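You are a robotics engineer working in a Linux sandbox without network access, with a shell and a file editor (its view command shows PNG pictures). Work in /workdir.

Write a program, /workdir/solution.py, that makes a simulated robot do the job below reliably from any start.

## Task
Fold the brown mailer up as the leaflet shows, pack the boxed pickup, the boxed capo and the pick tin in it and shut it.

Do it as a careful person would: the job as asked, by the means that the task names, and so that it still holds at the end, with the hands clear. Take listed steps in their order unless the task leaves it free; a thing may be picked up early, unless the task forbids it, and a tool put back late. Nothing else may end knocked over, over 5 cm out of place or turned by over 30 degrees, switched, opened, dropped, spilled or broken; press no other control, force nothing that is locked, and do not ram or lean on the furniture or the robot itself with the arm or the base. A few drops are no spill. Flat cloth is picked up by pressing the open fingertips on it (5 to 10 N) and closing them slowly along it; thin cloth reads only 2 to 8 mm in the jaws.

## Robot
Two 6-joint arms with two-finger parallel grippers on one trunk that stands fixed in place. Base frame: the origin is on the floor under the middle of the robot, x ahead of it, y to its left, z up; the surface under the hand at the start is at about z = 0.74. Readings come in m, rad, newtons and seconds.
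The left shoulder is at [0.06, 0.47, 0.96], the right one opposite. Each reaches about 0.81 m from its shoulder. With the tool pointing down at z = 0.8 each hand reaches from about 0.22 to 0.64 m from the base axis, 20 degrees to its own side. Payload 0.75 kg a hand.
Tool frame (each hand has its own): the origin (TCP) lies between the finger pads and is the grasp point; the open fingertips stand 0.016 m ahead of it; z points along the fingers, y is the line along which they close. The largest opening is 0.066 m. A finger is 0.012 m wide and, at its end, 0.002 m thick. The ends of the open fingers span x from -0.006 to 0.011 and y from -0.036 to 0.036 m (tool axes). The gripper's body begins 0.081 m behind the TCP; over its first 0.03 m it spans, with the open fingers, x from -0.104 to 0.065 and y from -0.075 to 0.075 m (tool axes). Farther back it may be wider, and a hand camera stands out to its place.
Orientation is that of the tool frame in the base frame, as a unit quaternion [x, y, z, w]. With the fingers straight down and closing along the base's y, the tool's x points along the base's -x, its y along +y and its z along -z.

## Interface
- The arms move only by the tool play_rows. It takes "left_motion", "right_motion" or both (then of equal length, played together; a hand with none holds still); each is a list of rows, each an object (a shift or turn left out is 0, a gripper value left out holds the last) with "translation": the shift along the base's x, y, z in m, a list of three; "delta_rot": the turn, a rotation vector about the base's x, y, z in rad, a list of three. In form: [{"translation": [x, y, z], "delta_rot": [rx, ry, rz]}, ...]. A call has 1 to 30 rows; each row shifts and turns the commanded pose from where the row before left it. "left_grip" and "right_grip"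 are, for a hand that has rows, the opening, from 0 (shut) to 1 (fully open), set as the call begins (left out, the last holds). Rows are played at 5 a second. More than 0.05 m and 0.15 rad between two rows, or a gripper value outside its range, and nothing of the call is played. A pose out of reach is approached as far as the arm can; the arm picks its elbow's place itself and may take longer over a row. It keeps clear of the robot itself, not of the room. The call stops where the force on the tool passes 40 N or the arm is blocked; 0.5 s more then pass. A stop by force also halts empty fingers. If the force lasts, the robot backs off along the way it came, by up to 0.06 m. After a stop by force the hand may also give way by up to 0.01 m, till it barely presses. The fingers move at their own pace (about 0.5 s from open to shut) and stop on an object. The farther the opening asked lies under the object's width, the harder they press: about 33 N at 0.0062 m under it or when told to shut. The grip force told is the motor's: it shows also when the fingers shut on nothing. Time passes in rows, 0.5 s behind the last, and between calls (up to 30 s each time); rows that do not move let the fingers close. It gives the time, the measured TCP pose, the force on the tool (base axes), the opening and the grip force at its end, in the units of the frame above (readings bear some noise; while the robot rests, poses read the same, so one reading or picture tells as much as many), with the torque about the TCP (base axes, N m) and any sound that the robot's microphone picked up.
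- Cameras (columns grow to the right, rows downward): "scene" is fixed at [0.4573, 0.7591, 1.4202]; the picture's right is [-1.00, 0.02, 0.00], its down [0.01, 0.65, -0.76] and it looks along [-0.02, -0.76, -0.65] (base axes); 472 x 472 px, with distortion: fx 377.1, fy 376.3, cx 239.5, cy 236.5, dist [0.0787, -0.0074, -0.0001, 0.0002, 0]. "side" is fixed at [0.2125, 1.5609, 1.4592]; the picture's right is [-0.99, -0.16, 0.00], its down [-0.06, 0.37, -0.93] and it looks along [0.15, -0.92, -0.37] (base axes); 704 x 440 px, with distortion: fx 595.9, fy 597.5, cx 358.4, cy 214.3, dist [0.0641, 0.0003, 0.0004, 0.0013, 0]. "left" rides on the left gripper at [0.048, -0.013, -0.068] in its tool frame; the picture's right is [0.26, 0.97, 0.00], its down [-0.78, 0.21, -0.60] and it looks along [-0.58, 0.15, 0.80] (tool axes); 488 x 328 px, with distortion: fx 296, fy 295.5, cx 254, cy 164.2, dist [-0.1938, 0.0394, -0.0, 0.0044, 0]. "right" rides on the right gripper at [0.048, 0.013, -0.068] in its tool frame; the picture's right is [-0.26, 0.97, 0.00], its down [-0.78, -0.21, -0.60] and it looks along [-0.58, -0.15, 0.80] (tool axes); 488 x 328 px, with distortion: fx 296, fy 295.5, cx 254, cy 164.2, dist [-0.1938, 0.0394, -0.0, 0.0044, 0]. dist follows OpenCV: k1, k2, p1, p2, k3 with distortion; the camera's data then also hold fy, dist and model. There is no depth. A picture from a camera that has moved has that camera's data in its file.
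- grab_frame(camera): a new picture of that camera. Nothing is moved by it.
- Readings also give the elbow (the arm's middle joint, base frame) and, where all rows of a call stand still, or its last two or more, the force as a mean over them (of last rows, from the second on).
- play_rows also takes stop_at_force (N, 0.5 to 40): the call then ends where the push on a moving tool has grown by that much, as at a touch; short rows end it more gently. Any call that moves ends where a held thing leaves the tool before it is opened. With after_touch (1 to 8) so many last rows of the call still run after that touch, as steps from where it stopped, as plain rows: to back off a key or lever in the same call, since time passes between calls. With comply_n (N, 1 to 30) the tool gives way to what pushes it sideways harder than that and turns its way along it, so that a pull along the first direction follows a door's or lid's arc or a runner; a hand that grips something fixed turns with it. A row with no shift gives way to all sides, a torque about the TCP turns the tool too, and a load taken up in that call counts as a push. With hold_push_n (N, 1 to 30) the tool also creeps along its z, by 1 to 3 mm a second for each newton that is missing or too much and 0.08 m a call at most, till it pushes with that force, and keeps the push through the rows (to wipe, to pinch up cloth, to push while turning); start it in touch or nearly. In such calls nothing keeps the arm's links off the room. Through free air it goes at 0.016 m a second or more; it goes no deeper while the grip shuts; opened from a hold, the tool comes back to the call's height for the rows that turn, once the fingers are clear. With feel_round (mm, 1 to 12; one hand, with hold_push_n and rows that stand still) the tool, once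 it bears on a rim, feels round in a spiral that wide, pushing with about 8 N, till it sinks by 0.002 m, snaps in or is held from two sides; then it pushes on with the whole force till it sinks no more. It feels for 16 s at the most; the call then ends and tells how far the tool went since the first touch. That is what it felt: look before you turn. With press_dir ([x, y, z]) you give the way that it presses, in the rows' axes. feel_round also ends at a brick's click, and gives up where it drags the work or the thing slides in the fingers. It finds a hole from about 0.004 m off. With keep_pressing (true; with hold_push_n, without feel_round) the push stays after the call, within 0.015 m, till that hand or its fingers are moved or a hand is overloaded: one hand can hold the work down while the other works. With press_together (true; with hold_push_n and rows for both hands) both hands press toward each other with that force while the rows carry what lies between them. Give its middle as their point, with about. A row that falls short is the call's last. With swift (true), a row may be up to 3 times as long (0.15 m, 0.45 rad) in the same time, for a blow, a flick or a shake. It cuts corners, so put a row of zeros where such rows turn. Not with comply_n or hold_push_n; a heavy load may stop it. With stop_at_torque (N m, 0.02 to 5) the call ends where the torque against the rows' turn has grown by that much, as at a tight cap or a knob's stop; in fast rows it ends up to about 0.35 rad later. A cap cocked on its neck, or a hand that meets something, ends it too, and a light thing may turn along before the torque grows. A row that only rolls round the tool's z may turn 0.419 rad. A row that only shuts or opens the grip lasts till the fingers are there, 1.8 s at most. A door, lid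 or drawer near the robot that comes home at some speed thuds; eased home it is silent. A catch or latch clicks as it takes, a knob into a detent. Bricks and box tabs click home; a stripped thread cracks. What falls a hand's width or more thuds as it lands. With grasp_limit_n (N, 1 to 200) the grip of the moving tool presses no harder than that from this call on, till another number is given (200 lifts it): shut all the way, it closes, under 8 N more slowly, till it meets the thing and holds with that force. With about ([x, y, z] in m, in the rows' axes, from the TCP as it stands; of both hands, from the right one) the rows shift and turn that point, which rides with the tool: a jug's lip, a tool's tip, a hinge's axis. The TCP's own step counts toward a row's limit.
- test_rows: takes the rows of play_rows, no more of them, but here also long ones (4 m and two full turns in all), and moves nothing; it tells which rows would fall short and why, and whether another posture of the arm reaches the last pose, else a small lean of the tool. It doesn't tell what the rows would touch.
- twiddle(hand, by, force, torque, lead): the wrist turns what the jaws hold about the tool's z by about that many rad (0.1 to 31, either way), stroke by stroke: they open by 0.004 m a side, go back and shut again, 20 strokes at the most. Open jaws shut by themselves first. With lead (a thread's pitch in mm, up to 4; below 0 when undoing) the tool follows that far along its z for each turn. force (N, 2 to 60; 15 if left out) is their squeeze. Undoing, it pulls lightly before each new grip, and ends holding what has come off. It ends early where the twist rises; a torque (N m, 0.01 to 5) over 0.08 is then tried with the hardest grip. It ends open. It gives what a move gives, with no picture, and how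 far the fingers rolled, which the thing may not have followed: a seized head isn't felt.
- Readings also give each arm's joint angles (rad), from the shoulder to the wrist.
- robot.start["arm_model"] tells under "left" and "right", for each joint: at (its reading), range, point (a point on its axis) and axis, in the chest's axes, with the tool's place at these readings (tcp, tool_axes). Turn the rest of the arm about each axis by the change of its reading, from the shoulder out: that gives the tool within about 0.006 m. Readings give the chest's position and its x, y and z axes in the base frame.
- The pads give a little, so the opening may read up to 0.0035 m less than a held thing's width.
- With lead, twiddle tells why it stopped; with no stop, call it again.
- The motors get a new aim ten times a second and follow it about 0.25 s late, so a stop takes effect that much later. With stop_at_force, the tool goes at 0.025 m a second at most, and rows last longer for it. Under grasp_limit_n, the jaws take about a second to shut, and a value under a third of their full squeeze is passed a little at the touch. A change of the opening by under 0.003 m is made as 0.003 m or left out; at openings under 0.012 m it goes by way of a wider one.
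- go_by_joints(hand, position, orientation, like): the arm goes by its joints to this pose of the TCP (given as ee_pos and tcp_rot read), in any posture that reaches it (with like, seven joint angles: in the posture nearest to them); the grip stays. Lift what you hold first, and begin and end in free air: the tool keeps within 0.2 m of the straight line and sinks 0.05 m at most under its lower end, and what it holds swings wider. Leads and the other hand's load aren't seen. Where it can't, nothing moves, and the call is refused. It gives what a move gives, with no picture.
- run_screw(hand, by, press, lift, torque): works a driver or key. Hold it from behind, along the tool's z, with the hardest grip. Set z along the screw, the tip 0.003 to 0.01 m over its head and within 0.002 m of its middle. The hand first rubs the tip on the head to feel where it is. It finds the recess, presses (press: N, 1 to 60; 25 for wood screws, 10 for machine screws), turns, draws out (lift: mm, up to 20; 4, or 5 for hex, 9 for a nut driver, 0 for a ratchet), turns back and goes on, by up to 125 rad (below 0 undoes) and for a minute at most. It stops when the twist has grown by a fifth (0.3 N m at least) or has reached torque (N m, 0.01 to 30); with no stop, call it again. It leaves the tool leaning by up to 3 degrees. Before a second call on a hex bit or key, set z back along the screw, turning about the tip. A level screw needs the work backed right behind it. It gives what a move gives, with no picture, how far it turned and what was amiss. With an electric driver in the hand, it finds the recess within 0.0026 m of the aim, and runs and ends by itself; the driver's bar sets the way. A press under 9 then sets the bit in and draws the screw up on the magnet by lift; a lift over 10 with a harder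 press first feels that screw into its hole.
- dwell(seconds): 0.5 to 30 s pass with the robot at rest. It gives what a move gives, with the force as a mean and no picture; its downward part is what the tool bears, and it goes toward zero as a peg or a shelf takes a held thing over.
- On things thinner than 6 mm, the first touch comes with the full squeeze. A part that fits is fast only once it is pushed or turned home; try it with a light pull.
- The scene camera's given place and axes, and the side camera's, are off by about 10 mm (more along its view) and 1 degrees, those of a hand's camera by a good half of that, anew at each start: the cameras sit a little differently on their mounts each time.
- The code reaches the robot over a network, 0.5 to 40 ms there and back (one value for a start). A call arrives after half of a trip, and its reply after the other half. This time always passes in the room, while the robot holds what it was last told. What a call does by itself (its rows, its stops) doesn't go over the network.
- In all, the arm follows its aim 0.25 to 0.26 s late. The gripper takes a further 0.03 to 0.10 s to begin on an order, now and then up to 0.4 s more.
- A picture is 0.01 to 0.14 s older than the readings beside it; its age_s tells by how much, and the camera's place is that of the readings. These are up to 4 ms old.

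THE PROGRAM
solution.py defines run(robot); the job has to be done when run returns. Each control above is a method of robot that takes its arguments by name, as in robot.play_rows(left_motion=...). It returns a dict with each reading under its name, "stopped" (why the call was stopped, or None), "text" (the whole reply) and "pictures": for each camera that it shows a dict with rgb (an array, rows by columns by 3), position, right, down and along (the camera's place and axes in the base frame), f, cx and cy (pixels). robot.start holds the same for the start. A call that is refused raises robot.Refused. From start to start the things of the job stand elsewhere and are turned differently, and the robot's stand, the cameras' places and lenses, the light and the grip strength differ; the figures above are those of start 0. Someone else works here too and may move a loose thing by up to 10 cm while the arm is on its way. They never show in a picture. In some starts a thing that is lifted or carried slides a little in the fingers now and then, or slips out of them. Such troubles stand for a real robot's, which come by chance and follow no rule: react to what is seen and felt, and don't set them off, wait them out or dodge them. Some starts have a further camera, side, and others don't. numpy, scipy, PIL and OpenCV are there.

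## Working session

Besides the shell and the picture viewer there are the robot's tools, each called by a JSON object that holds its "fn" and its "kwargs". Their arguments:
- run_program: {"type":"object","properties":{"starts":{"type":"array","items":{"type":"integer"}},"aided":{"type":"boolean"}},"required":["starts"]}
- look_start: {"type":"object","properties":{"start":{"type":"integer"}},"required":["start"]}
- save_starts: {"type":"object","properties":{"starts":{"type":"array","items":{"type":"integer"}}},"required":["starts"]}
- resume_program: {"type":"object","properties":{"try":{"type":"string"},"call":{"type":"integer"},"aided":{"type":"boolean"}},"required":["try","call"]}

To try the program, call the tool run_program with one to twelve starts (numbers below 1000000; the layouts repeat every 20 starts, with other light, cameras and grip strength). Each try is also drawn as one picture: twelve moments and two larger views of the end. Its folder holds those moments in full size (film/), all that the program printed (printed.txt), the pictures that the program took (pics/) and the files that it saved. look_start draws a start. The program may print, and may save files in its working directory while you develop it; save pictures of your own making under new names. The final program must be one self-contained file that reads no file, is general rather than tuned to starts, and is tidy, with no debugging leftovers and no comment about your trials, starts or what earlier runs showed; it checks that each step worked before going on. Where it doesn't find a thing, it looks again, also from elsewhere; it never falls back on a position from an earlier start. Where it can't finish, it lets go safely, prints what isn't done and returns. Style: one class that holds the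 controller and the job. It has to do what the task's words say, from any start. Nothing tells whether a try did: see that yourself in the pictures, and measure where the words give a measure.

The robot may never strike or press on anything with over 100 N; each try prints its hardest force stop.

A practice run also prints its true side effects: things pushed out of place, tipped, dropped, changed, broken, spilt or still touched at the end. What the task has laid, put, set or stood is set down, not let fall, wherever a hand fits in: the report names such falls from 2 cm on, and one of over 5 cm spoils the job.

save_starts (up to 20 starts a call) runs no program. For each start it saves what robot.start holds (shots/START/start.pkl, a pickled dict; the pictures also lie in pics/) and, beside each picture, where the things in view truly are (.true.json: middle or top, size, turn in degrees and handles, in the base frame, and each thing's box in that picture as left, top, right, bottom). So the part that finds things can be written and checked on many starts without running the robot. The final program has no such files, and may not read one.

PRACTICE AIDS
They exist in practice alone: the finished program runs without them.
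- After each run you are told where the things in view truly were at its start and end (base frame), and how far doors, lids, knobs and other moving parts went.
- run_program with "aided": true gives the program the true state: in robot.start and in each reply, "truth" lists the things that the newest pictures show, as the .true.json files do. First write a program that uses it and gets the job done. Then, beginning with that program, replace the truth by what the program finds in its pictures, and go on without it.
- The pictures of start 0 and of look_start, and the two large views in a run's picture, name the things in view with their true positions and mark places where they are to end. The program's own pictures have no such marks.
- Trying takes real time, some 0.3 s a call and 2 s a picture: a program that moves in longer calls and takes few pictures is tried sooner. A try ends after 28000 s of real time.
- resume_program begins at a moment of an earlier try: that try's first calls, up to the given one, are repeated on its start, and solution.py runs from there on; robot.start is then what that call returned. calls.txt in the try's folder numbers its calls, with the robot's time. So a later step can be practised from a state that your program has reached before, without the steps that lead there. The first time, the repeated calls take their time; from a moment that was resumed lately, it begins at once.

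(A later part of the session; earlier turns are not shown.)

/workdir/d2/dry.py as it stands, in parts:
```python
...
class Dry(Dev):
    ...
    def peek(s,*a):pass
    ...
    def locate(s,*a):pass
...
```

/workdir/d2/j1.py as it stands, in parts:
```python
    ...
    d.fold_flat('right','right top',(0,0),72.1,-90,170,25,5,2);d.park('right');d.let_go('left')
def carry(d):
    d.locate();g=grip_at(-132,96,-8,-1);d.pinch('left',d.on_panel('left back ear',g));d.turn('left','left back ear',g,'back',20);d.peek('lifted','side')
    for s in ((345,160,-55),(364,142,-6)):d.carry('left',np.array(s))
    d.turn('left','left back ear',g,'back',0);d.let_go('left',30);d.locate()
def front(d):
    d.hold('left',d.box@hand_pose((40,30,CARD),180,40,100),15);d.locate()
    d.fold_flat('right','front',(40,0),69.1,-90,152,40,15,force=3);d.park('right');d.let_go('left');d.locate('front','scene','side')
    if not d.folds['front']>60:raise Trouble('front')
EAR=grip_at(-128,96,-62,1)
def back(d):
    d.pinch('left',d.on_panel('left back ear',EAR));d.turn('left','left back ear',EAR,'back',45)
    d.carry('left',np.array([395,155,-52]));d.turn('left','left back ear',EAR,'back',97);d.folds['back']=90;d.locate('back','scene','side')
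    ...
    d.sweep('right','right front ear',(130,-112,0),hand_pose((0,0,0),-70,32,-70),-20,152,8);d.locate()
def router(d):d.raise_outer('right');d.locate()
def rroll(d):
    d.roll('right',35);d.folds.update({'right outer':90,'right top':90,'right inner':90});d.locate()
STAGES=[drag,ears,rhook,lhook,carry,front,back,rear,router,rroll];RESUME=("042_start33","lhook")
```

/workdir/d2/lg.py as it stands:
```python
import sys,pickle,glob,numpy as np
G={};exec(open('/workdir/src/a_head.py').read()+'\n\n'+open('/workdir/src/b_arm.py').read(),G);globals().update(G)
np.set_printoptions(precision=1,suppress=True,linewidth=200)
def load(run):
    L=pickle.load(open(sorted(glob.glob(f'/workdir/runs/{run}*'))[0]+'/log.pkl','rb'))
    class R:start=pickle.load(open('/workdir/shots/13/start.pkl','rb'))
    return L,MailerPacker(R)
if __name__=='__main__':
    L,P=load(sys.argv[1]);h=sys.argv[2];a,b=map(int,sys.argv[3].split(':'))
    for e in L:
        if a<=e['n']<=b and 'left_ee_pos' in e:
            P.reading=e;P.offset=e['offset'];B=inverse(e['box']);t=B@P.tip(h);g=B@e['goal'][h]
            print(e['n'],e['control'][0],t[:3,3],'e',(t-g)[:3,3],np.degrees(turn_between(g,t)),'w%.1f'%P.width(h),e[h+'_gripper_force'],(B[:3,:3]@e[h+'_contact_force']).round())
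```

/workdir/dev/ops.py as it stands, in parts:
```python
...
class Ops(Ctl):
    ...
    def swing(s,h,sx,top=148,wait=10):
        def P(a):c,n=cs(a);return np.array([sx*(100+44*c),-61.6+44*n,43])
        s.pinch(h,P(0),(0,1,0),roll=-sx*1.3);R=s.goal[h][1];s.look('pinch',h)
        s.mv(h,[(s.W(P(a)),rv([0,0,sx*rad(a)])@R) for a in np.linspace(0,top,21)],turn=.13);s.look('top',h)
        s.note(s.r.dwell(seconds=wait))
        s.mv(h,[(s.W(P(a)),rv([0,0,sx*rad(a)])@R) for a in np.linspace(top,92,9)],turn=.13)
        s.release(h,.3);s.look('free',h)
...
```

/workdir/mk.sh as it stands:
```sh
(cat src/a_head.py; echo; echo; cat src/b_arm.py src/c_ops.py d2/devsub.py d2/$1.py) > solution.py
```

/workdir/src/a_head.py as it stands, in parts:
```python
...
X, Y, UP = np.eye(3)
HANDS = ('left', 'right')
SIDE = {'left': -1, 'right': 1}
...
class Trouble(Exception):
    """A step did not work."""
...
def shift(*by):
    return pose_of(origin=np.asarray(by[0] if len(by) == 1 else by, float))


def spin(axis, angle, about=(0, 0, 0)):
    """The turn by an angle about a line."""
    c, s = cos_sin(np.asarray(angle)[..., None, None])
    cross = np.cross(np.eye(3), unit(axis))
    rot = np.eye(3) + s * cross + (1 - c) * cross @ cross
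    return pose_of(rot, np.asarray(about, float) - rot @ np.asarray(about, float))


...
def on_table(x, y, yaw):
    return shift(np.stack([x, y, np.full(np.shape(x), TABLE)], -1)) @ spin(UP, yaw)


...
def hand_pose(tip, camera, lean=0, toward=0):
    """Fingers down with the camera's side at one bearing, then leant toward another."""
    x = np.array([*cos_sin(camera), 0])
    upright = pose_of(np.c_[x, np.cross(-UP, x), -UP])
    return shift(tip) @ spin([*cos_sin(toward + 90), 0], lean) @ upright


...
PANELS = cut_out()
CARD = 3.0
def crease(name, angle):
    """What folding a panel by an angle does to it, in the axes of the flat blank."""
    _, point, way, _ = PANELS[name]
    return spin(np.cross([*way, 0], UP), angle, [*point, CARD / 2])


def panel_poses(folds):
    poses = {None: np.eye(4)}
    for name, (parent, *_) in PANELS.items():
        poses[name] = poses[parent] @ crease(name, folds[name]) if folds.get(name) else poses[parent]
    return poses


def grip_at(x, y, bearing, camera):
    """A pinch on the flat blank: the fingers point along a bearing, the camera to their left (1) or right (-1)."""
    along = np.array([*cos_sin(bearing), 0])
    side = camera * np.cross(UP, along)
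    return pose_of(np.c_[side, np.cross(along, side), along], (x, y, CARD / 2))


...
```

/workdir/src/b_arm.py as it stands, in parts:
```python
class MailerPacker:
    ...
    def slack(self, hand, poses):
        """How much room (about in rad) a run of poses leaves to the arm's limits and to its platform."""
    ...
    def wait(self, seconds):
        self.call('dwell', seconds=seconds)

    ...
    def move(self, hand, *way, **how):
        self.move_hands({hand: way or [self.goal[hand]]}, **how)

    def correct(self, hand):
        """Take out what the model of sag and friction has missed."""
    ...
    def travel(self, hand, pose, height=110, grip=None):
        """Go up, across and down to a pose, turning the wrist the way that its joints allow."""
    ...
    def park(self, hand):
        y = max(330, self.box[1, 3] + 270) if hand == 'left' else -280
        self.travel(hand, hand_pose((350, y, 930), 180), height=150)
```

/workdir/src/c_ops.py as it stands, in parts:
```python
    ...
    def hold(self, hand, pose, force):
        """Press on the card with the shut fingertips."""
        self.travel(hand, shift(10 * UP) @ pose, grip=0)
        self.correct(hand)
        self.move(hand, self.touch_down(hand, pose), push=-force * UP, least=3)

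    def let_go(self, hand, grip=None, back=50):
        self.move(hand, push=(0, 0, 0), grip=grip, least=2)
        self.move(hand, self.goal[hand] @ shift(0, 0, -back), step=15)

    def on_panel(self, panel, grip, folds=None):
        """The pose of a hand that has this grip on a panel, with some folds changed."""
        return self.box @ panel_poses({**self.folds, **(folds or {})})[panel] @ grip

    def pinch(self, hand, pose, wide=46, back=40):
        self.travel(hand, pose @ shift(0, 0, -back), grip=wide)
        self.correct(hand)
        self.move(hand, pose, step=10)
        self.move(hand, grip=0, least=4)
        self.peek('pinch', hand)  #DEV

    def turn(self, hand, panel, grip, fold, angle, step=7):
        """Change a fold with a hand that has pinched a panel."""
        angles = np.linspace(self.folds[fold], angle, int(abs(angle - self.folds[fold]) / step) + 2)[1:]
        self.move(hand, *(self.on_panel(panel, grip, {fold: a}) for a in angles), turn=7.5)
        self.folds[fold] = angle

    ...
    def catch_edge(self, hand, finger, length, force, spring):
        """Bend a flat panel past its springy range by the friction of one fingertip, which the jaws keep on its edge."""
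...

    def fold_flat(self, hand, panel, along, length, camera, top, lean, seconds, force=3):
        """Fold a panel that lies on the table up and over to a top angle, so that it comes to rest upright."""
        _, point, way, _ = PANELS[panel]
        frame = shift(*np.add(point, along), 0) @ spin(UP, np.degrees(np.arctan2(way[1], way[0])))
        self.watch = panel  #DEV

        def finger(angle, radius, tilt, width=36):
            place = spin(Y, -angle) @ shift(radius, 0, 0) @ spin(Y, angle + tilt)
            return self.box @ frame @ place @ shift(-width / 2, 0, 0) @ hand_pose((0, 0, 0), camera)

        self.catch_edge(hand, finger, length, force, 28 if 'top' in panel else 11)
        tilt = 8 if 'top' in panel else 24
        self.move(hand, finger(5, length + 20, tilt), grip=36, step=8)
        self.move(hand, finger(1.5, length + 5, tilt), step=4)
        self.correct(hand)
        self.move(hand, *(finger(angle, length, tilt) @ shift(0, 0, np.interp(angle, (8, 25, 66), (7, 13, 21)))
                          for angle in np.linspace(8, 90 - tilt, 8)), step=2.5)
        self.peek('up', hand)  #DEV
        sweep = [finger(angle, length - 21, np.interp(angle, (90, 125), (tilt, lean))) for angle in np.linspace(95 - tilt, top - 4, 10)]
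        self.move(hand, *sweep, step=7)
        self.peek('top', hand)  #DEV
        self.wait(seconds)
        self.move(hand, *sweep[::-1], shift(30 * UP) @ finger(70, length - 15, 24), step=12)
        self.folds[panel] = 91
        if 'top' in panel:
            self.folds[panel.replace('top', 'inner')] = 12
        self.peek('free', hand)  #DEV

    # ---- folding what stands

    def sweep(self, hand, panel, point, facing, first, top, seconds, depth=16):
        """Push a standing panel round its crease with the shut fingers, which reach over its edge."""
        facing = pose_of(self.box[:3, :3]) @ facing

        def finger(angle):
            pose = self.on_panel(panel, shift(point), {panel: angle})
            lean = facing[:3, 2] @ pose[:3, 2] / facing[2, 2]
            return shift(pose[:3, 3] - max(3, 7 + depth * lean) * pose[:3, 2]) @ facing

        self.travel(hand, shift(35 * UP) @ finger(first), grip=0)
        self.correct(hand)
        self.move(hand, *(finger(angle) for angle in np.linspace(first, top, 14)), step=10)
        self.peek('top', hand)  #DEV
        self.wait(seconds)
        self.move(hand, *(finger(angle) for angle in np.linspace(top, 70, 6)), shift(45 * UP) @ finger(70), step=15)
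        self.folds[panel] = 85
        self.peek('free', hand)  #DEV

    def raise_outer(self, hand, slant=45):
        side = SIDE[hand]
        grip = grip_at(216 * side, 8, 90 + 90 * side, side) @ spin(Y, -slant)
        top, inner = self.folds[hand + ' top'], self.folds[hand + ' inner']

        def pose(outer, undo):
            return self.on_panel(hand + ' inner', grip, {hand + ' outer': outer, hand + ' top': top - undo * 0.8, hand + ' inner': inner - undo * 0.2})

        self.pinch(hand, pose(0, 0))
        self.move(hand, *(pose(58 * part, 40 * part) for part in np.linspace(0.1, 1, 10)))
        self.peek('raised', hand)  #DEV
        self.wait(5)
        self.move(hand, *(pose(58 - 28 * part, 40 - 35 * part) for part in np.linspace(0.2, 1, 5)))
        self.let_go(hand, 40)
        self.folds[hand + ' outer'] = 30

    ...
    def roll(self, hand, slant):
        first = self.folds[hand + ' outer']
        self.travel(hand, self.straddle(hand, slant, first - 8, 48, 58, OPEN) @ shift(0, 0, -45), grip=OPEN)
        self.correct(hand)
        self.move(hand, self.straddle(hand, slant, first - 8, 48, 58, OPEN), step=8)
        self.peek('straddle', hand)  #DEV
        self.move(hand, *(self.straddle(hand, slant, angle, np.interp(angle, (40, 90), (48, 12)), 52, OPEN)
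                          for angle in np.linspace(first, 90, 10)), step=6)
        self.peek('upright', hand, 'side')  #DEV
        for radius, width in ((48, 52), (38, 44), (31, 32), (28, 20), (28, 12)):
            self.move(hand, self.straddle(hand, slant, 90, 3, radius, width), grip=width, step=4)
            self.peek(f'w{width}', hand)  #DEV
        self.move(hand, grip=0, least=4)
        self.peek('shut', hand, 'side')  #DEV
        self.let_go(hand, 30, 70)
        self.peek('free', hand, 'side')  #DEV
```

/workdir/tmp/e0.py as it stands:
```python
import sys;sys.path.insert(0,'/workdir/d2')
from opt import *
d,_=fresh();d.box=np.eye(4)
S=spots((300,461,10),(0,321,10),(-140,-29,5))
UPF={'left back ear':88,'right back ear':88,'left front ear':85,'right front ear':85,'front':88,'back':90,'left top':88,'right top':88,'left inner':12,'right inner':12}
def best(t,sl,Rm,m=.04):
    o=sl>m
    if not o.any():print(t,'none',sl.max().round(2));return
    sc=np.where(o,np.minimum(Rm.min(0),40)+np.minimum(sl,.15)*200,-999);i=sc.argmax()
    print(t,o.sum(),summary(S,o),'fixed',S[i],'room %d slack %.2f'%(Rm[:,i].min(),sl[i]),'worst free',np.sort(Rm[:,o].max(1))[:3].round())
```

```bash
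cd /workdir; python3 - <<'E'
s=open('src/c_ops.py').read()
a=s.index('    def fold_flat(');b=s.index('\n    # ---- folding what stands')
s=s[:a]+'''    def finger_at(self, panel, along, camera):
        """A function that puts the outer finger at an angle and a radius from a flat panel's crease."""
        _, point, way, _ = PANELS[panel]
        frame = shift(*np.add(point, along), 0) @ spin(UP, np.degrees(np.arctan2(way[1], way[0])))
        self.watch = panel  #DEV

        def finger(angle, radius, tilt, width=36):
            place = spin(Y, -angle) @ shift(radius, 0, 0) @ spin(Y, angle + tilt)
            return self.box @ frame @ place @ shift(-width / 2, 0, 0) @ hand_pose((0, 0, 0), camera)

        return finger

    def push_over(self, hand, finger, length, top, tilt, lean, seconds):
        """Push a panel up from its raised edge and over to a top angle, so that it comes to rest upright."""
        self.move(hand, *(finger(angle, length, tilt) @ shift(0, 0, np.interp(angle, (8, 25, 66), (7, 13, 21)))
                          for angle in np.linspace(8, 90 - tilt, 8)), step=2.5)
        self.peek('up', hand)  #DEV
        sweep = [finger(angle, length - 21, np.interp(angle, (90, 125), (tilt, lean))) for angle in np.linspace(95 - tilt, top - 4, 10)]
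        self.move(hand, *sweep, step=7)
        self.peek('top', hand)  #DEV
        self.wait(seconds)
        self.move(hand, *sweep[::-1], shift(30 * UP) @ finger(65, length - 5, 24), step=12)
        self.peek('free', hand)  #DEV

    def fold_flat(self, hand, panel, along, length, camera, top, lean, seconds, force=3):
        finger = self.finger_at(panel, along, camera)
        self.catch_edge(hand, finger, length, force, 28 if 'top' in panel else 11)
        tilt = 8 if 'top' in panel else 24
        self.move(hand, finger(5, length + 20, tilt), grip=36, step=8)
        self.move(hand, finger(1.5, length + 5, tilt), step=4)
        self.correct(hand)
        self.push_over(hand, finger, length, top, tilt, lean, seconds)
        self.folds[panel] = 91
        if 'top' in panel:
            self.folds[panel.replace('top', 'inner')] = 12
'''+s[b:]
open('src/c_ops.py','w').write(s)
s=open('d2/j1.py').read()
s=s[:s.index('def carry')]+'''def carry(d):
    d.locate();g=grip_at(-132,96,-8,-1);d.pinch('left',d.on_panel('left back ear',g));d.turn('left','left back ear',g,'back',27);d.peek('lifted','side')
    for s in ((345,160,-55),(364,142,-6)):d.carry('left',np.array(s))
    d.turn('left','left back ear',g,'back',0);d.locate('down','scene','side')
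def front(d):
    f=d.finger_at('front',(40,0),-90);d.travel('right',f(5,95,42),grip=36);d.correct('right');d.move('right',f(2,85,42),f(2.5,59,42),step=5);d.peek('under','right','side')
    d.let_go('left',30);d.peek('let','side')
    d.hold('left',d.box@hand_pose((40,30,CARD),180,40,100),9);d.locate('held','side','right')
    d.push_over('right',f,69.1,152,42,42,15);d.folds['front']=90;d.park('right');d.let_go('left');d.locate('front','scene','side')
    if not d.folds['front']>60:raise Trouble('front')
'''+s[s.index('EAR='):].replace('RESUME=(','RESUME=None and (')
open('d2/j1.py','w').write(s)
E
sh mk.sh j1; python3 d2/dry.py -v carry front; sed -i 's/RESUME=None and /RESUME=/' d2/j1.py; sh mk.sh j1
```

```text
carry:15 pinch l   f+:LBE=0
carry:15 turn l   f+:LBE=0
carry:17 turn l   f+:LBE=0 f-:B=8
calls 249
```

{"fn": "resume_program", "kwargs": {"try": "042_start33", "call": 273, "aided": true}}

```text
start 33: the program ran to its end; ended at 539 s after 107 calls; force stops 0; side effects: order box left back ear is still touched; picture: runs/045_start33/film.png
truly, at the start (base frame, m): brown mailer middle [0.318, 0.037, 0.741], turned -68.0 degrees; boxed pickup middle [0.357, -0.29, 0.76], turned -87.0 degrees; brown mailer inside top [0.321, 0.038, 0.743], turned -68.0 degrees; boxed capo middle [0.511, -0.283, 0.758], turned -87.0 degrees; pick tin middle [0.434, -0.286, 0.757], turned -87.0 degrees; brown mailer back wall middle [0.407, 0.073, 0.741], turned to -0.0 degrees (shut 90.0, open 0.0); brown mailer front wall middle [0.229, 0.001, 0.741], turned to 0.0 degrees (shut 90.0, open 0.0); brown mailer right outer wall middle [0.369, -0.091, 0.741], turned to 0.0 degrees (shut 90.0, open 0.0); brown mailer right back ear middle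 [0.453, -0.046, 0.741], turned to 0.0 degrees (shut 90.0, open 0.0); brown mailer left back ear middle [0.358, 0.19, 0.741], turned to 0.0 degrees (shut 90.0, open 0.0); brown mailer left outer wall middle [0.266, 0.165, 0.741], turned to 0.0 degrees (shut 90.0, open 0.0); brown mailer lid middle [0.495, 0.108, 0.741], turned to -0.0 degrees (shut 90.0, open 0.0); brown mailer right wall top middle [0.383, -0.126, 0.741], turned to 0.0 degrees (shut 90.0, open 0.0); brown mailer right front ear middle [0.277, -0.117, 0.741], turned to -0.0 degrees (shut 90.0, open 0.0); red goods board middle [0.432, -0.287, 0.744], turned -87.0 degrees; brown mailer left front ear middle [0.182, 0.12, 0.741], turned to -0.0 degrees (shut 90.0, open 0.0)
truly, at the end (base frame, m): brown mailer middle [0.415, 0.154, 0.741], turned -43.0 degrees; boxed pickup middle [0.357, -0.29, 0.76], turned -87.0 degrees; brown mailer inside top [0.417, 0.157, 0.743], turned -43.0 degrees; boxed capo middle [0.511, -0.283, 0.758], turned -87.0 degrees; pick tin middle [0.434, -0.286, 0.757], turned -87.0 degrees; brown mailer left back ear middle [0.362, 0.251, 0.776], turned to 80.0 degrees (shut 90.0, open 0.0); brown mailer left outer wall middle [0.313, 0.247, 0.742], turned to 0.8 degrees (shut 90.0, open 0.0); brown mailer left inner wall middle [0.293, 0.265, 0.783], turned to 10.8 degrees (shut 90.0, open 0.0); brown mailer left wall top middle [0.288, 0.27, 0.746], turned to 90.3 degrees (shut 90.0, open 0.0); brown mailer right front ear middle [0.455, 0.01, 0.77], turned to -10.5 degrees (shut 90.0, open 0.0); brown mailer right inner wall middle [0.506, 0.07, 0.769], turned to 17.9 degrees (shut 90.0, open 0.0); brown mailer left lid wing middle [0.373, 0.283, 0.871], turned to 0.0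 degrees (shut 90.0, open 0.0); brown mailer right wall top middle [0.532, 0.045, 0.776], turned to 145.3 degrees (shut 90.0, open 0.0); brown mailer right outer wall middle [0.513, 0.063, 0.758], turned to 29.3 degrees (shut 90.0, open 0.0); brown mailer left front ear middle [0.269, 0.183, 0.771], turned to -7.6 degrees (shut 90.0, open 0.0); brown mailer back wall middle [0.457, 0.2, 0.776], turned to 87.8 degrees (shut 90.0, open 0.0)
truly, parts that move: brown mailer back wall turns from 90 (shut) to 0 (open) degrees: -0 at the start, -0.1 to 87.8 on the way, 87.8 at the end; brown mailer front wall turns from 90 (shut) to 0 (open) degrees: 0 at the start, -0.2 to 143.2 on the way, 85.2 at the end; brown mailer right outer wall turns from 90 (shut) to 0 (open) degrees: 0 at the start, 0 to 69 on the way, 29.3 at the end; brown mailer right back ear turns from 90 (shut) to 0 (open) degrees: 0 at the start, 0 to 166.8 on the way, 150.8 at the end; brown mailer left back ear turns from 90 (shut) to 0 (open) degrees: 0 at the start, 0 to 91.3 on the way, 80 at the end; brown mailer left outer wall turns from 90 (shut) to 0 (open) degrees: 0 at the start, 0 to 6 on the way, 0.8 at the end; brown mailer lid turns from 90 (shut) to 0 (open) degrees: -0 at the start, -0.6 to 2.7 on the way, -0.6 at the end; brown mailer right wall top turns from 90 (shut) to 0 (open) degrees: 0 at the start, 0 to 146.1 on the way, 145.3 at the end
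274 at: box[ 3. -1.  1.] 
279 pinch: box[-1.  0.  0.]  w1.8 e[-1. -3. -2.]
281 lifted: box[0. 0. 0.] tilt1 B=23
286 down: box[-2.  3. -1.] tilt10 B=8 L=3
CHECK carry 287 t=401 [362. 145.  -7.] B=8 RBE=92 LBE=90 L=3 RT=91 LI=11 LT=90 RI=12
293 under: box[3. 2. 2.] tilt7 B=4 F=-0 w36.0 e[ 5. -3.  0.]
296 let: box[3. 2. 2.] tilt6 B=6 L=-0
303 held: box[3. 2. 1.] F=8 w36.0 e[ 5. -1.  0.]
305 up: box[2. 2. 2.] F=35 w36.8 e[ 7. -8. -9.]
307 top: box[3. 4. 2.] F=141 RFE=-12 w36.4 e[12. -6.  3.]
310 free: box[2. 5. 2.] F=80 RFE=-7 LFE=-7 w36.0 e[-2.  2. -4.]
316 front: box[3. 4. 2.] tilt6 
CHECK front 317 t=456 [368. 151.  -4.] B=7 F=80 RBE=92 LBE=90 RT=91 RFE=-7 LFE=-7 LI=11 LT=90 RI=12
323 pinch: box[ 0. -1.  0.] tilt6  w1.8 e[ 1.  1. -1.]
328 back: box[ 1. -6. -0.] B=85
CHECK back 329 t=474 [391. 150. -52.] B=85 F=80 RBE=92 LBE=90 RT=91 RFE=-7 LFE=-7 LI=11 LT=90 RI=12
334 top: box[10. 14.  7.] F=91 LBE=82 RFE=-5 w0.0 e[ 0. -1. -3.]
337 free: box[10. 15.  7.] F=85 w0.0 e[ 0.  1. -2.]
338 at: box[10. 15.  7.] 
CHECK rear 339 t=495 [409. 151. -45.] B=86 F=85 RBE=92 LBE=82 RT=91 RFE=-5 LFE=-7 LI=11 LT=90 RI=12
345 pinch: box[-0.  0.  0.] RT=92 w1.8 e[-3.  1.  0.]
347 raised: box[ 1. -1. -1.] tilt6 RO=17 LBE=84 LO=6 RFE=-14 RI=8 w1.8 e[25. -1. -9.]
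352 at: box[1. 1. 0.] RO=13 LBE=82 LO=1 RFE=-10 RI=12
CHECK router 353 t=515 [410. 151. -45.] B=86 F=85 RO=13 RBE=92 LBE=82 RT=91 RFE=-10 LFE=-8 LI=11 LT=90 RI=12
358 straddle: box[-0.  0.  0.] RO=11 RT=117 RI=14 w65.6 e[14. -5.  7.]
361 upright: box[1. 3. 1.] RO=66 RBE=165 RT=98 RFE=-14 w66.0 e[27. -1.  9.]
363 w52: box[1. 4. 2.] RO=69 RBE=167 w52.8 e[22.  4. 23.]
365 w44: box[1. 6. 3.] RBE=165 RT=100 RI=9 w42.8 e[17.  7. 34.]
367 w32: box[2. 6. 3.]  w31.8 e[ 9.  8. 41.]
369 w20: box[1. 6. 2.] RO=33 RBE=154 RT=146 RFE=-11 RI=18 w20.0 e[ 7. -4.  5.]
371 w12: box[1. 6. 2.]  w12.0 e[ 3. -5.  5.]
374 shut: box[1. 6. 2.]  w0.0 e[ 3. -5.  5.]
378 free: box[1. 6. 2.] RO=29 RBE=151 w30.0 e[ 5. -4.  4.]
379 at: box[1. 6. 2.] 
CHECK rroll 380 t=539 [415. 154. -43.] B=88 F=85 RO=29 RBE=151 LBE=80 RT=145 RFE=-10 LFE=-8 LI=11 LT=90 RI=18
```

```bash
cd /workdir; python3 d2/sheet.py 045; python3 d2/sheet.py 045 327,334,345,347,358,360,361,365; python3 d2/lg.py 045 right 331:336;python3 d2/lg.py 045 right 344:349; python3 d2/lg.py 045 right 356:366
```

```text
[('274 at', 'sc'), ('279 pinch', 'le'), ('281 lifted', 'si'), ('285 down', 'sc'), ('286 down', 'si'), ('292 under', 'ri'), ('293 under', 'si'), ('296 let', 'si'), ('302 held', 'si'), ('303 held', 'ri'), ('305 up', 'ri'), ('307 top', 'ri'), ('310 free', 'ri'), ('315 front', 'sc'), ('316 front', 'si'), ('323 pinch', 'le'), ('327 back', 'sc'), ('328 back', 'si'), ('334 top', 'ri'), ('337 free', 'ri'), ('338 at', 'sc'), ('345 pinch', 'ri'), ('347 raised', 'ri'), ('352 at', 'sc'), ('358 straddle', 'ri'), ('360 upright', 'ri'), ('361 upright', 'si'), ('363 w52', 'ri'), ('365 w44', 'ri'), ('367 w32', 'ri'), ('369 w20', 'ri'), ('371 w12', 'ri'), ('373 shut', 'ri'), ('374 shut', 'si'), ('377 free', 'ri'), ('378 free', 'si'), ('379 at',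 'sc')]
331 p [125.5 -83.9  82.4] e [-1.2  0.7 -1.3] [0.3 0.1 0.2] w0.0 25.9 [0. 2. 3.]
332 p [126.  -85.1  82. ] e [-0.7 -0.5 -1.6] [-0.2 -0.2  0.1] w0.0 25.7 [-0.  4. -7.]
333 p [ 79.5 -46.5  52.7] e [ 0.  -1.  -2.8] [ 0.   0.1 -0. ] w0.0 26.0 [-6. 17. -6.]
335 d [ 79.4 -46.7  55.1] e [ 0.  -1.2 -0.5] [ 0.1  0.1 -0.1] w0.0 25.7 [-4. 11. -6.]
336 p [114.6 -43.4  98.8] e [ 0.1  0.7 -1.9] [0.2 0.1 0.2] w0.0 25.8 [-0.  1. -7.]
344 p [161.4   8.7  44.6] e [-2.8  0.7  0.4] [0.2 0.3 0.1] w1.8 33.0 [-0. -6.  4.]
346 p [143.    6.6  89.1] e [25.  -1.4 -8.8] [-1.1 -0.6 -2. ] w1.8 33.1 [  7. -16.   2.]
348 d [136.2   6.6  89.1] e [18.2 -1.4 -8.7] [-1.  -0.6 -1.3] w1.8 32.8 [ 6. -9.  2.]
349 p [140.2   6.9  67.7] e [ 2.7 -1.1 -3.6] [ 0.1  0.4 -0.6] w1.8 33.4 [  4. -11.   3.]
356 p [169.7 -13.2  44.2] e [ 0.4 -0.4 -3.1] [ 0.2 -0.  -0.2] w65.8 0.1 [ 5. 22. -9.]
357 p [155.7   8.2  30. ] e [13.8 -4.8  7.3] [ 0.4  0.2 -1.2] w65.6 0.1 [ -0. -19.   9.]
359 p [99.4 12.3 69.1] e [27.  -0.7  8.8] [ 0.9  0.1 -2.4] w66.0 0.8 [  6. -20.   6.]
362 p [100.3  16.9  74. ] e [21.6  3.9 23.2] [ 2.7  0.1 -1.6] w52.8 1.8 [  5. -17.  12.]
364 p [99.6 19.7 74.5] e [16.9  6.7 33.8] [ 3.9 -0.2 -0.7] w42.8 0.2 [ 2.  1. 20.]
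366 p [97.7 21.4 74.3] e [ 9.   8.4 41. ] [ 4.7  0.3 -0.5] w31.8 0.4 [ 0.  3. 23.]
```

View /workdir/tmp/a.png

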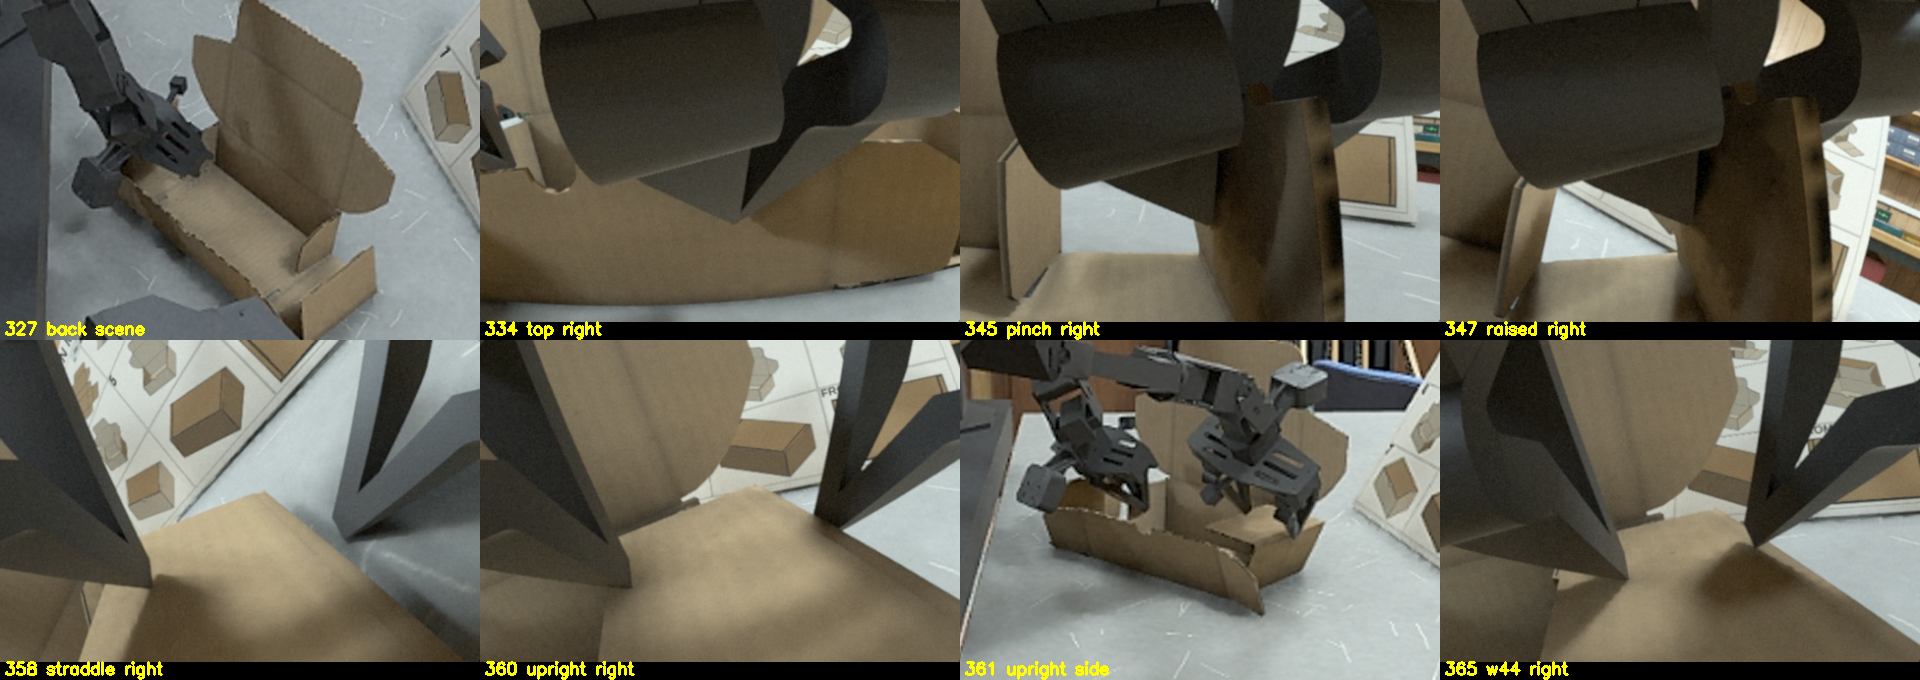

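```bash
cd /workdir; python3 - <<'E'
s=open('d2/j1.py').read()
s=s[:s.index('def front')]+'''def front(d):
    f=d.finger_at('front',(40,0),-90);d.travel('right',f(5,95,42),grip=36);d.correct('right');d.move('right',f(2,85,42),f(2.5,59,42),step=5)
    d.let_go('left',30)
    d.hold('left',d.box@hand_pose((40,30,CARD),180,40,100),9);d.locate('held','side','right')
    d.push_over('right',f,69.1,160,42,42,15);d.folds['front']=90;d.locate('front','scene','side')
    if not d.folds['front']>60:raise Trouble('front')
def fears(d):
    d.sweep('right','right front ear',(133,-112,0),hand_pose((0,0,0),-120,38,-110),-25,152,8);d.locate()
    d.sweep('right','left front ear',(-133,-112,0),hand_pose((0,0,0),-120,20,-100),-25,152,8)
    d.park('right');d.let_go('left');d.locate('fears','scene','side')
    if not d.folds['right front ear']>60:raise Trouble('front')
EAR=grip_at(-128,96,-62,1)
def back(d):
    d.pinch('left',d.on_panel('left back ear',EAR));d.turn('left','left back ear',EAR,'back',45)
    d.carry('left',np.array([395,155,-52]));d.turn('left','left back ear',EAR,'back',97);d.folds['back']=90
    d.move('left',push=-8*UP,least=3);d.locate('back','scene','side')
'''+s[s.index('def router'):].replace('front,back,rear','front,fears,back').replace('RESUME=("042_start33","lhook")','RESUME=None and ("045_start33","carry")')
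open('d2/j1.py','w').write(s)
s=open('src/c_ops.py').read()
s=s.replace('''                          for angle in np.linspace(first, 90, 10)), step=6)
''','''                          for angle in np.linspace(first, 90, 10)), step=6, push=-1.5 * SIDE[hand] * self.box[:3, 0])
''').replace('(40, 90), (48, 12)','(55, 90), (48, 15)').replace('first - 8, 48, 58','first - 6, 48, 57')
s=s.replace('pose(58 * part, 40 * part)','pose(68 * part, 50 * part)').replace('pose(58 - 28 * part, 40 - 35 * part)','pose(68 - 33 * part, 50 - 35 * part)')
open('src/c_ops.py','w').write(s)
E
sh mk.sh j1; python3 d2/dry.py -v fears front router; sed -i 's/RESUME=None and /RESUME=/' d2/j1.py; sh mk.sh j1
```

```text
front:22 push_over r  (32, 'f-', 'f+') 
fears:25 sweep r   f+:RFE=0 f+:F=1 f-:RFE=1 f-:F=0
fears:26 sweep r   f+:LFE=0 f-:LFE=0 f-:F=3
router:34 raise_outer r  (27, 'rail', 'rail') rail:F=10 f+:RI=0 f-:RI=0 f+:RFE=6
calls 255
```

{"fn": "resume_program", "kwargs": {"try": "045_start33", "call": 287, "aided": true}}

```text
start 33: the program ran to its end; ended at 478 s after 40 calls; force stops 1, the hardest at 40 N; side effects: order box is still touched; order box left front ear is still touched; picture: runs/046_start33/film.png
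truly, at the start (base frame, m): brown mailer middle [0.318, 0.037, 0.741], turned -68.0 degrees; boxed pickup middle [0.357, -0.29, 0.76], turned -87.0 degrees; brown mailer inside top [0.321, 0.038, 0.743], turned -68.0 degrees; boxed capo middle [0.511, -0.283, 0.758], turned -87.0 degrees; pick tin middle [0.434, -0.286, 0.757], turned -87.0 degrees; brown mailer back wall middle [0.407, 0.073, 0.741], turned to -0.0 degrees (shut 90.0, open 0.0); brown mailer front wall middle [0.229, 0.001, 0.741], turned to 0.0 degrees (shut 90.0, open 0.0); brown mailer right outer wall middle [0.369, -0.091, 0.741], turned to 0.0 degrees (shut 90.0, open 0.0); brown mailer right back ear middle [0.453, -0.046, 0.741], turned to 0.0 degrees (shut 90.0, open 0.0); brown mailer left back ear middle [0.358, 0.19, 0.741], turned to 0.0 degrees (shut 90.0, open 0.0); brown mailer left outer wall middle [0.266, 0.165, 0.741], turned to 0.0 degrees (shut 90.0, open 0.0); brown mailer lid middle [0.495, 0.108, 0.741], turned to -0.0 degrees (shut 90.0, open 0.0); brown mailer right wall top middle [0.383, -0.126, 0.741], turned to 0.0 degrees (shut 90.0, open 0.0); brown mailer right front ear middle [0.277, -0.117, 0.741], turned to -0.0 degrees (shut 90.0, open 0.0); red goods board middle [0.432, -0.287, 0.744], turned -87.0 degrees; brown mailer left front ear middle [0.182, 0.12, 0.741], turned to -0.0 degrees (shut 90.0, open 0.0)
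truly, at the end (base frame, m): brown mailer middle [0.37, 0.154, 0.741], turned -3.0 degrees; boxed pickup middle [0.357, -0.29, 0.76], turned -87.0 degrees; brown mailer inside top [0.37, 0.158, 0.743], turned -3.0 degrees; boxed capo middle [0.511, -0.283, 0.758], turned -87.0 degrees; pick tin middle [0.434, -0.286, 0.757], turned -87.0 degrees; brown mailer left front ear middle [0.24, 0.122, 0.767], turned to 0.4 degrees (shut 90.0, open 0.0); brown mailer left inner wall middle [0.204, 0.164, 0.782], turned to 10.7 degrees (shut 90.0, open 0.0); brown mailer left outer wall middle [0.232, 0.163, 0.741], turned to -0.0 degrees (shut 90.0, open 0.0); brown mailer back wall middle [0.376, 0.25, 0.745], turned to 6.4 degrees (shut 90.0, open 0.0); brown mailer front wall middle [0.368, 0.115, 0.768], turned to 129.7 degrees (shut 90.0, open 0.0); brown mailer right back ear middle [0.474, 0.24, 0.773], turned to 92.0 degrees (shut 90.0, open 0.0); brown mailer left wall top middle [0.198, 0.165, 0.745], turned to 90.3 degrees (shut 90.0, open 0.0); brown mailer right outer wall middle [0.508, 0.146, 0.742], turned to 0.9 degrees (shut 90.0, open 0.0); brown mailer right front ear middle [0.495, 0.106, 0.767], turned to -1.2 degrees (shut 90.0, open 0.0); brown mailer right inner wall middle [0.534, 0.144, 0.782], turned to 12.2 degrees (shut 90.0, open 0.0); brown mailer lid middle [0.381, 0.344, 0.755], turned to -0.7 degrees (shut 90.0, open 0.0)
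truly, parts that move: brown mailer back wall turns from 90 (shut) to 0 (open) degrees: -0 at the start, -0.1 to 23.2 on the way, 6.4 at the end; brown mailer front wall turns from 90 (shut) to 0 (open) degrees: 0 at the start, -0.2 to 146.7 on the way, 129.7 at the end; brown mailer right outer wall turns from 90 (shut) to 0 (open) degrees: 0 at the start, -0.2 to 0.9 on the way, 0.9 at the end; brown mailer right back ear turns from 90 (shut) to 0 (open) degrees: 0 at the start, 0 to 92.1 on the way, 92 at the end; brown mailer left back ear turns from 90 (shut) to 0 (open) degrees: 0 at the start, 0 to 91.3 on the way, 89.7 at the end; brown mailer left outer wall turns from 90 (shut) to 0 (open) degrees: 0 at the start, 0 to 0.7 on the way, -0 at the end; brown mailer lid turns from 90 (shut) to 0 (open) degrees: -0 at the start, -0.7 to 2.7 on the way, -0.7 at the end; brown mailer right wall top turns from 90 (shut) to 0 (open) degrees: 0 at the start, 0 to 90.7 on the way, 90.6 at the end
300 held: box[3. 1. 1.] F=8 L=-0 w36.0 e[ 5. -0.  0.]
302 up: box[2. 3. 2.] F=35 w36.8 e[ 7. -8. -9.]
304 top: box[4. 7. 3.] F=144 RFE=-19 w36.4 e[14. -6.  7.]
307 free: box[4. 7. 3.] F=78 RFE=-13 LFE=-13 w36.0 e[-2.  1. -3.]
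309 front: box[4. 7. 3.] 
CHECK front 310 t=450 [370. 153.  -3.] B=7 F=78 RBE=92 LBE=90 RT=91 RFE=-13 LFE=-13 LI=11 LT=90 RI=12
315 top: box[ 0.  0. -0.] F=101 RFE=11 w0.0 e[ 21. -16.  -3.]
318 free: box[-0.  1. -0.] F=88 RFE=2 w0.0 e[ 3. -2. -2.]
319 at: box[-0.  1. -0.] 
TROUBLE 323 the arm was stopped: stopped in row 15 (left hand): the force on the tool passed its limit at 40 N (the readings are from after the stop); the commanded pose is now the measured one ['fears', 'sweep', 'move', 'move_hands']
327 end: box[ 0.  0. -0.] F=130 RFE=-1 LFE=0 w0.0 e[3. 6. 0.] w0.0 e[0. 0. 0.]
```

```bash
cd /workdir; python3 - <<'E'
s=open('src/c_ops.py').read()
a=s.index('    def sweep(');b=s.index('    def raise_outer')
s=s[:a]+'''    def swing(self, hand, panel, grip, top, seconds, folds=None):
        """Pinch a panel and fold it to a top angle, so that it comes to rest square."""
        self.pinch(hand, self.on_panel(panel, grip), wide=40)
        self.folds.update(folds or {})
        self.turn(hand, panel, grip, panel, top)
        self.peek('top', hand)  #DEV
        self.wait(seconds)
        self.turn(hand, panel, grip, panel, 85)
        self.let_go(hand, 25)
        self.peek('free', hand)  #DEV

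'''+s[b:]
open('src/c_ops.py','w').write(s)
s=open('d2/j1.py').read()
s=s[:s.index('def fears')]+'''def fears(d):
    d.let_go('left');d.park('right');d.locate()
    for h,cam in (('right',1),('left',1)):
        d.swing('left',h+' front ear',grip_at(137*SIDE[h],-106,90,cam),152,8,{'front':84});d.locate()
    d.locate('fears','scene','side')
    if not d.folds['right front ear']>60:raise Trouble('front')
'''+s[s.index('EAR='):].replace('RESUME=("045_start33","carry")','RESUME=None and ("046_start33","front")')
s=s.replace('364,142,-6','366,152,-5')
open('d2/j1.py','w').write(s)
E
sh mk.sh j1; python3 d2/dry.py -v fears back;  sed -i "s/(('right',1),('left',1))/(('right',-1),('left',-1))/" d2/j1.py; sh mk.sh j1; python3 d2/dry.py -v fears
```

```text
    [ 72. -42.  48.] [-0.81 -0.56  0.96  0.08  1.24  3.12] plat 150
fears:27 swing l slack -0.07  f+:RI=3 f+:RFE=0 f-:RFE=0 f-:RI=5 f+:F=2 f+:LI=7 f+:LFE=0 f-:LFE=0 f-:LI=7
    [-100.   96.   29.] [-0.11 -0.77  2.29 -1.55  1.08  3.07] plat 27
back:32 pinch l slack -0.01  f+:LBE=0
back:32 turn l   f+:LBE=0
back:33 turn l slack 0.01  f+:LBE=0 f+:LFE=6 f-:LFE=2
back:34 move l slack 0.01  f-:LFE=2 f+:LBE=0
calls 263
    [-117.  -34.   49.] [-1.1  -0.93  1.67  0.07  0.93 -3.11] plat 41
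fears:27 swing l slack -0.06  f-:RI=6 f+:RFE=0 f+:RI=8 f-:F=0 f-:RFE=0 f-:LI=5 f+:LFE=0 f+:LI=5 f-:LFE=0
calls 265
```

```bash
cd /workdir; sed -i "s/(('right',-1),('left',-1))/(('right',-1),('left',1))/; s/137\*SIDE/135*SIDE/" d2/j1.py; sh mk.sh j1; python3 d2/dry.py -v fears; sed -i 's/RESUME=None and /RESUME=/' d2/j1.py; sh mk.sh j1
```

```text
fears:27 swing l slack 0.03  f+:RFE=0 f-:RI=8 f+:RI=9 f-:F=0 f-:RFE=0 f+:LFE=0 f+:LI=8 f-:LFE=0 f-:LI=8 f+:F=2
calls 264
```

{"fn": "resume_program", "kwargs": {"try": "046_start33", "call": 310, "aided": true}}

```text
start 33: the program ran to its end; ended at 465 s after 11 calls; force stops 0; side effects: none; picture: runs/047_start33/film.png
truly, at the start (base frame, m): brown mailer middle [0.318, 0.037, 0.741], turned -68.0 degrees; boxed pickup middle [0.357, -0.29, 0.76], turned -87.0 degrees; brown mailer inside top [0.321, 0.038, 0.743], turned -68.0 degrees; boxed capo middle [0.511, -0.283, 0.758], turned -87.0 degrees; pick tin middle [0.434, -0.286, 0.757], turned -87.0 degrees; brown mailer back wall middle [0.407, 0.073, 0.741], turned to -0.0 degrees (shut 90.0, open 0.0); brown mailer front wall middle [0.229, 0.001, 0.741], turned to 0.0 degrees (shut 90.0, open 0.0); brown mailer right outer wall middle [0.369, -0.091, 0.741], turned to 0.0 degrees (shut 90.0, open 0.0); brown mailer right back ear middle [0.453, -0.046, 0.741], turned to 0.0 degrees (shut 90.0, open 0.0); brown mailer left back ear middle [0.358, 0.19, 0.741], turned to 0.0 degrees (shut 90.0, open 0.0); brown mailer left outer wall middle [0.266, 0.165, 0.741], turned to 0.0 degrees (shut 90.0, open 0.0); brown mailer lid middle [0.495, 0.108, 0.741], turned to -0.0 degrees (shut 90.0, open 0.0); brown mailer right wall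 top middle [0.383, -0.126, 0.741], turned to 0.0 degrees (shut 90.0, open 0.0); brown mailer right front ear middle [0.277, -0.117, 0.741], turned to -0.0 degrees (shut 90.0, open 0.0); red goods board middle [0.432, -0.287, 0.744], turned -87.0 degrees; brown mailer left front ear middle [0.182, 0.12, 0.741], turned to -0.0 degrees (shut 90.0, open 0.0)
truly, at the end (base frame, m): brown mailer middle [0.37, 0.153, 0.748], turned -3.0 degrees; boxed pickup middle [0.357, -0.29, 0.76], turned -87.0 degrees; brown mailer inside top [0.37, 0.157, 0.749], turned -3.0 degrees; boxed capo middle [0.511, -0.283, 0.758], turned -87.0 degrees; pick tin middle [0.434, -0.286, 0.757], turned -87.0 degrees; brown mailer right front ear middle [0.492, 0.075, 0.788], turned to -12.9 degrees (shut 90.0, open 0.0); brown mailer right inner wall middle [0.534, 0.147, 0.788], turned to 12.2 degrees (shut 90.0, open 0.0); brown mailer right outer wall middle [0.507, 0.145, 0.749], turned to 0.1 degrees (shut 90.0, open 0.0); brown mailer front wall middle [0.366, 0.088, 0.789], turned to 78.1 degrees (shut 90.0, open 0.0); brown mailer right back ear middle [0.474, 0.241, 0.769], turned to 92.0 degrees (shut 90.0, open 0.0); red goods board middle [0.432, -0.287, 0.744], turned -87.0 degrees; brown mailer back wall middle [0.375, 0.248, 0.742], turned to 6.7 degrees (shut 90.0, open 0.0); brown mailer left front ear middle [0.239, 0.09, 0.788], turned to -12.9 degrees (shut 90.0, open 0.0); mailer leaflet middle [0.771, 0.182, 0.873], turned -77.0 degrees; brown mailer right lid wing middle [0.499, 0.336, 0.742], turned to 0.1 degrees (shut 90.0, open 0.0); brown mailer left outer wall middle [0.232, 0.161, 0.749], turned to 0.3 degrees (shut 90.0, open 0.0)
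truly, parts that move: brown mailer back wall turns from 90 (shut) to 0 (open) degrees: -0 at the start, -0 to 7.5 on the way, 6.7 at the end; brown mailer front wall turns from 90 (shut) to 0 (open) degrees: 0 at the start, -0.2 to 146.7 on the way, 78.1 at the end; brown mailer right outer wall turns from 90 (shut) to 0 (open) degrees: 0 at the start, 0 to 0.4 on the way, 0.1 at the end; brown mailer right back ear turns from 90 (shut) to 0 (open) degrees: 0 at the start, 0 to 92.1 on the way, 92 at the end; brown mailer left back ear turns from 90 (shut) to 0 (open) degrees: 0 at the start, 0 to 89.7 on the way, 89.7 at the end; brown mailer left outer wall turns from 90 (shut) to 0 (open) degrees: 0 at the start, 0 to 0.3 on the way, 0.3 at the end; brown mailer lid turns from 90 (shut) to 0 (open) degrees: -0 at the start, -0.6 to 2.7 on the way, -0.6 at the end; brown mailer right wall top turns from 90 (shut) to 0 (open) degrees: 0 at the start, 0 to 90.7 on the way, 90.7 at the end
315 at: box[ 0.  0. -0.] tilt6 
TROUBLE 317 the left hand cannot reach [499.  59. 832.] ['fears', 'swing', 'pinch', 'travel', 'move', 'move_hands']
321 end: box[ 0.  0. -0.] tilt6  w0.0 e[-1. -0.  6.] w36.0 e[ 1. -1. -2.]
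```

```bash
cd /workdir; cat > tmp/o6.py <<'E'
exec(open('tmp/e0.py').read())
F={'front':80}
for sp in ((370,153,-3),(375,140,0),(366,170,-8)):
  for h in HANDS:
    out=[]
    for cam in (1,-1):
      for sl in range(-30,31,10):
        g=grip_at(135*SIDE[h],-106,90+sl,cam);P=[panel_poses({**F,h+' front ear':a})[h+' front ear']@g for a in np.linspace(-13,152,8)];P=[P[0]@shift(0,0,-40)]+P
        out.append((round(float(d.slack('left',on_table(*sp)@np.array(P))),2),cam,sl))
    print(sp,h,sorted(out)[::-1][:4])
E
python3 tmp/o6.py
```

```text
(370, 153, -3) left [(0.07, 1, 0), (0.05, 1, 10), (0.01, 1, -10), (-0.06, 1, -20)]
(370, 153, -3) right [(0.07, -1, -10), (-0.23, -1, 0), (-0.24, -1, -20), (-0.36, 1, -20)]
(375, 140, 0) left [(0.07, 1, 0), (0.05, 1, 10), (0.01, 1, -10), (-0.05, 1, 20)]
(375, 140, 0) right [(-0.14, -1, -10), (-0.29, -1, 0), (-0.3, -1, -20), (-0.41, 1, -20)]
(366, 170, -8) left [(0.07, 1, 0), (0.04, 1, 10), (0.01, 1, -10), (-0.06, 1, -20)]
(366, 170, -8) right [(0.18, -1, -10), (-0.15, -1, 0), (-0.16, -1, -20), (-0.27, 1, -20)]
```

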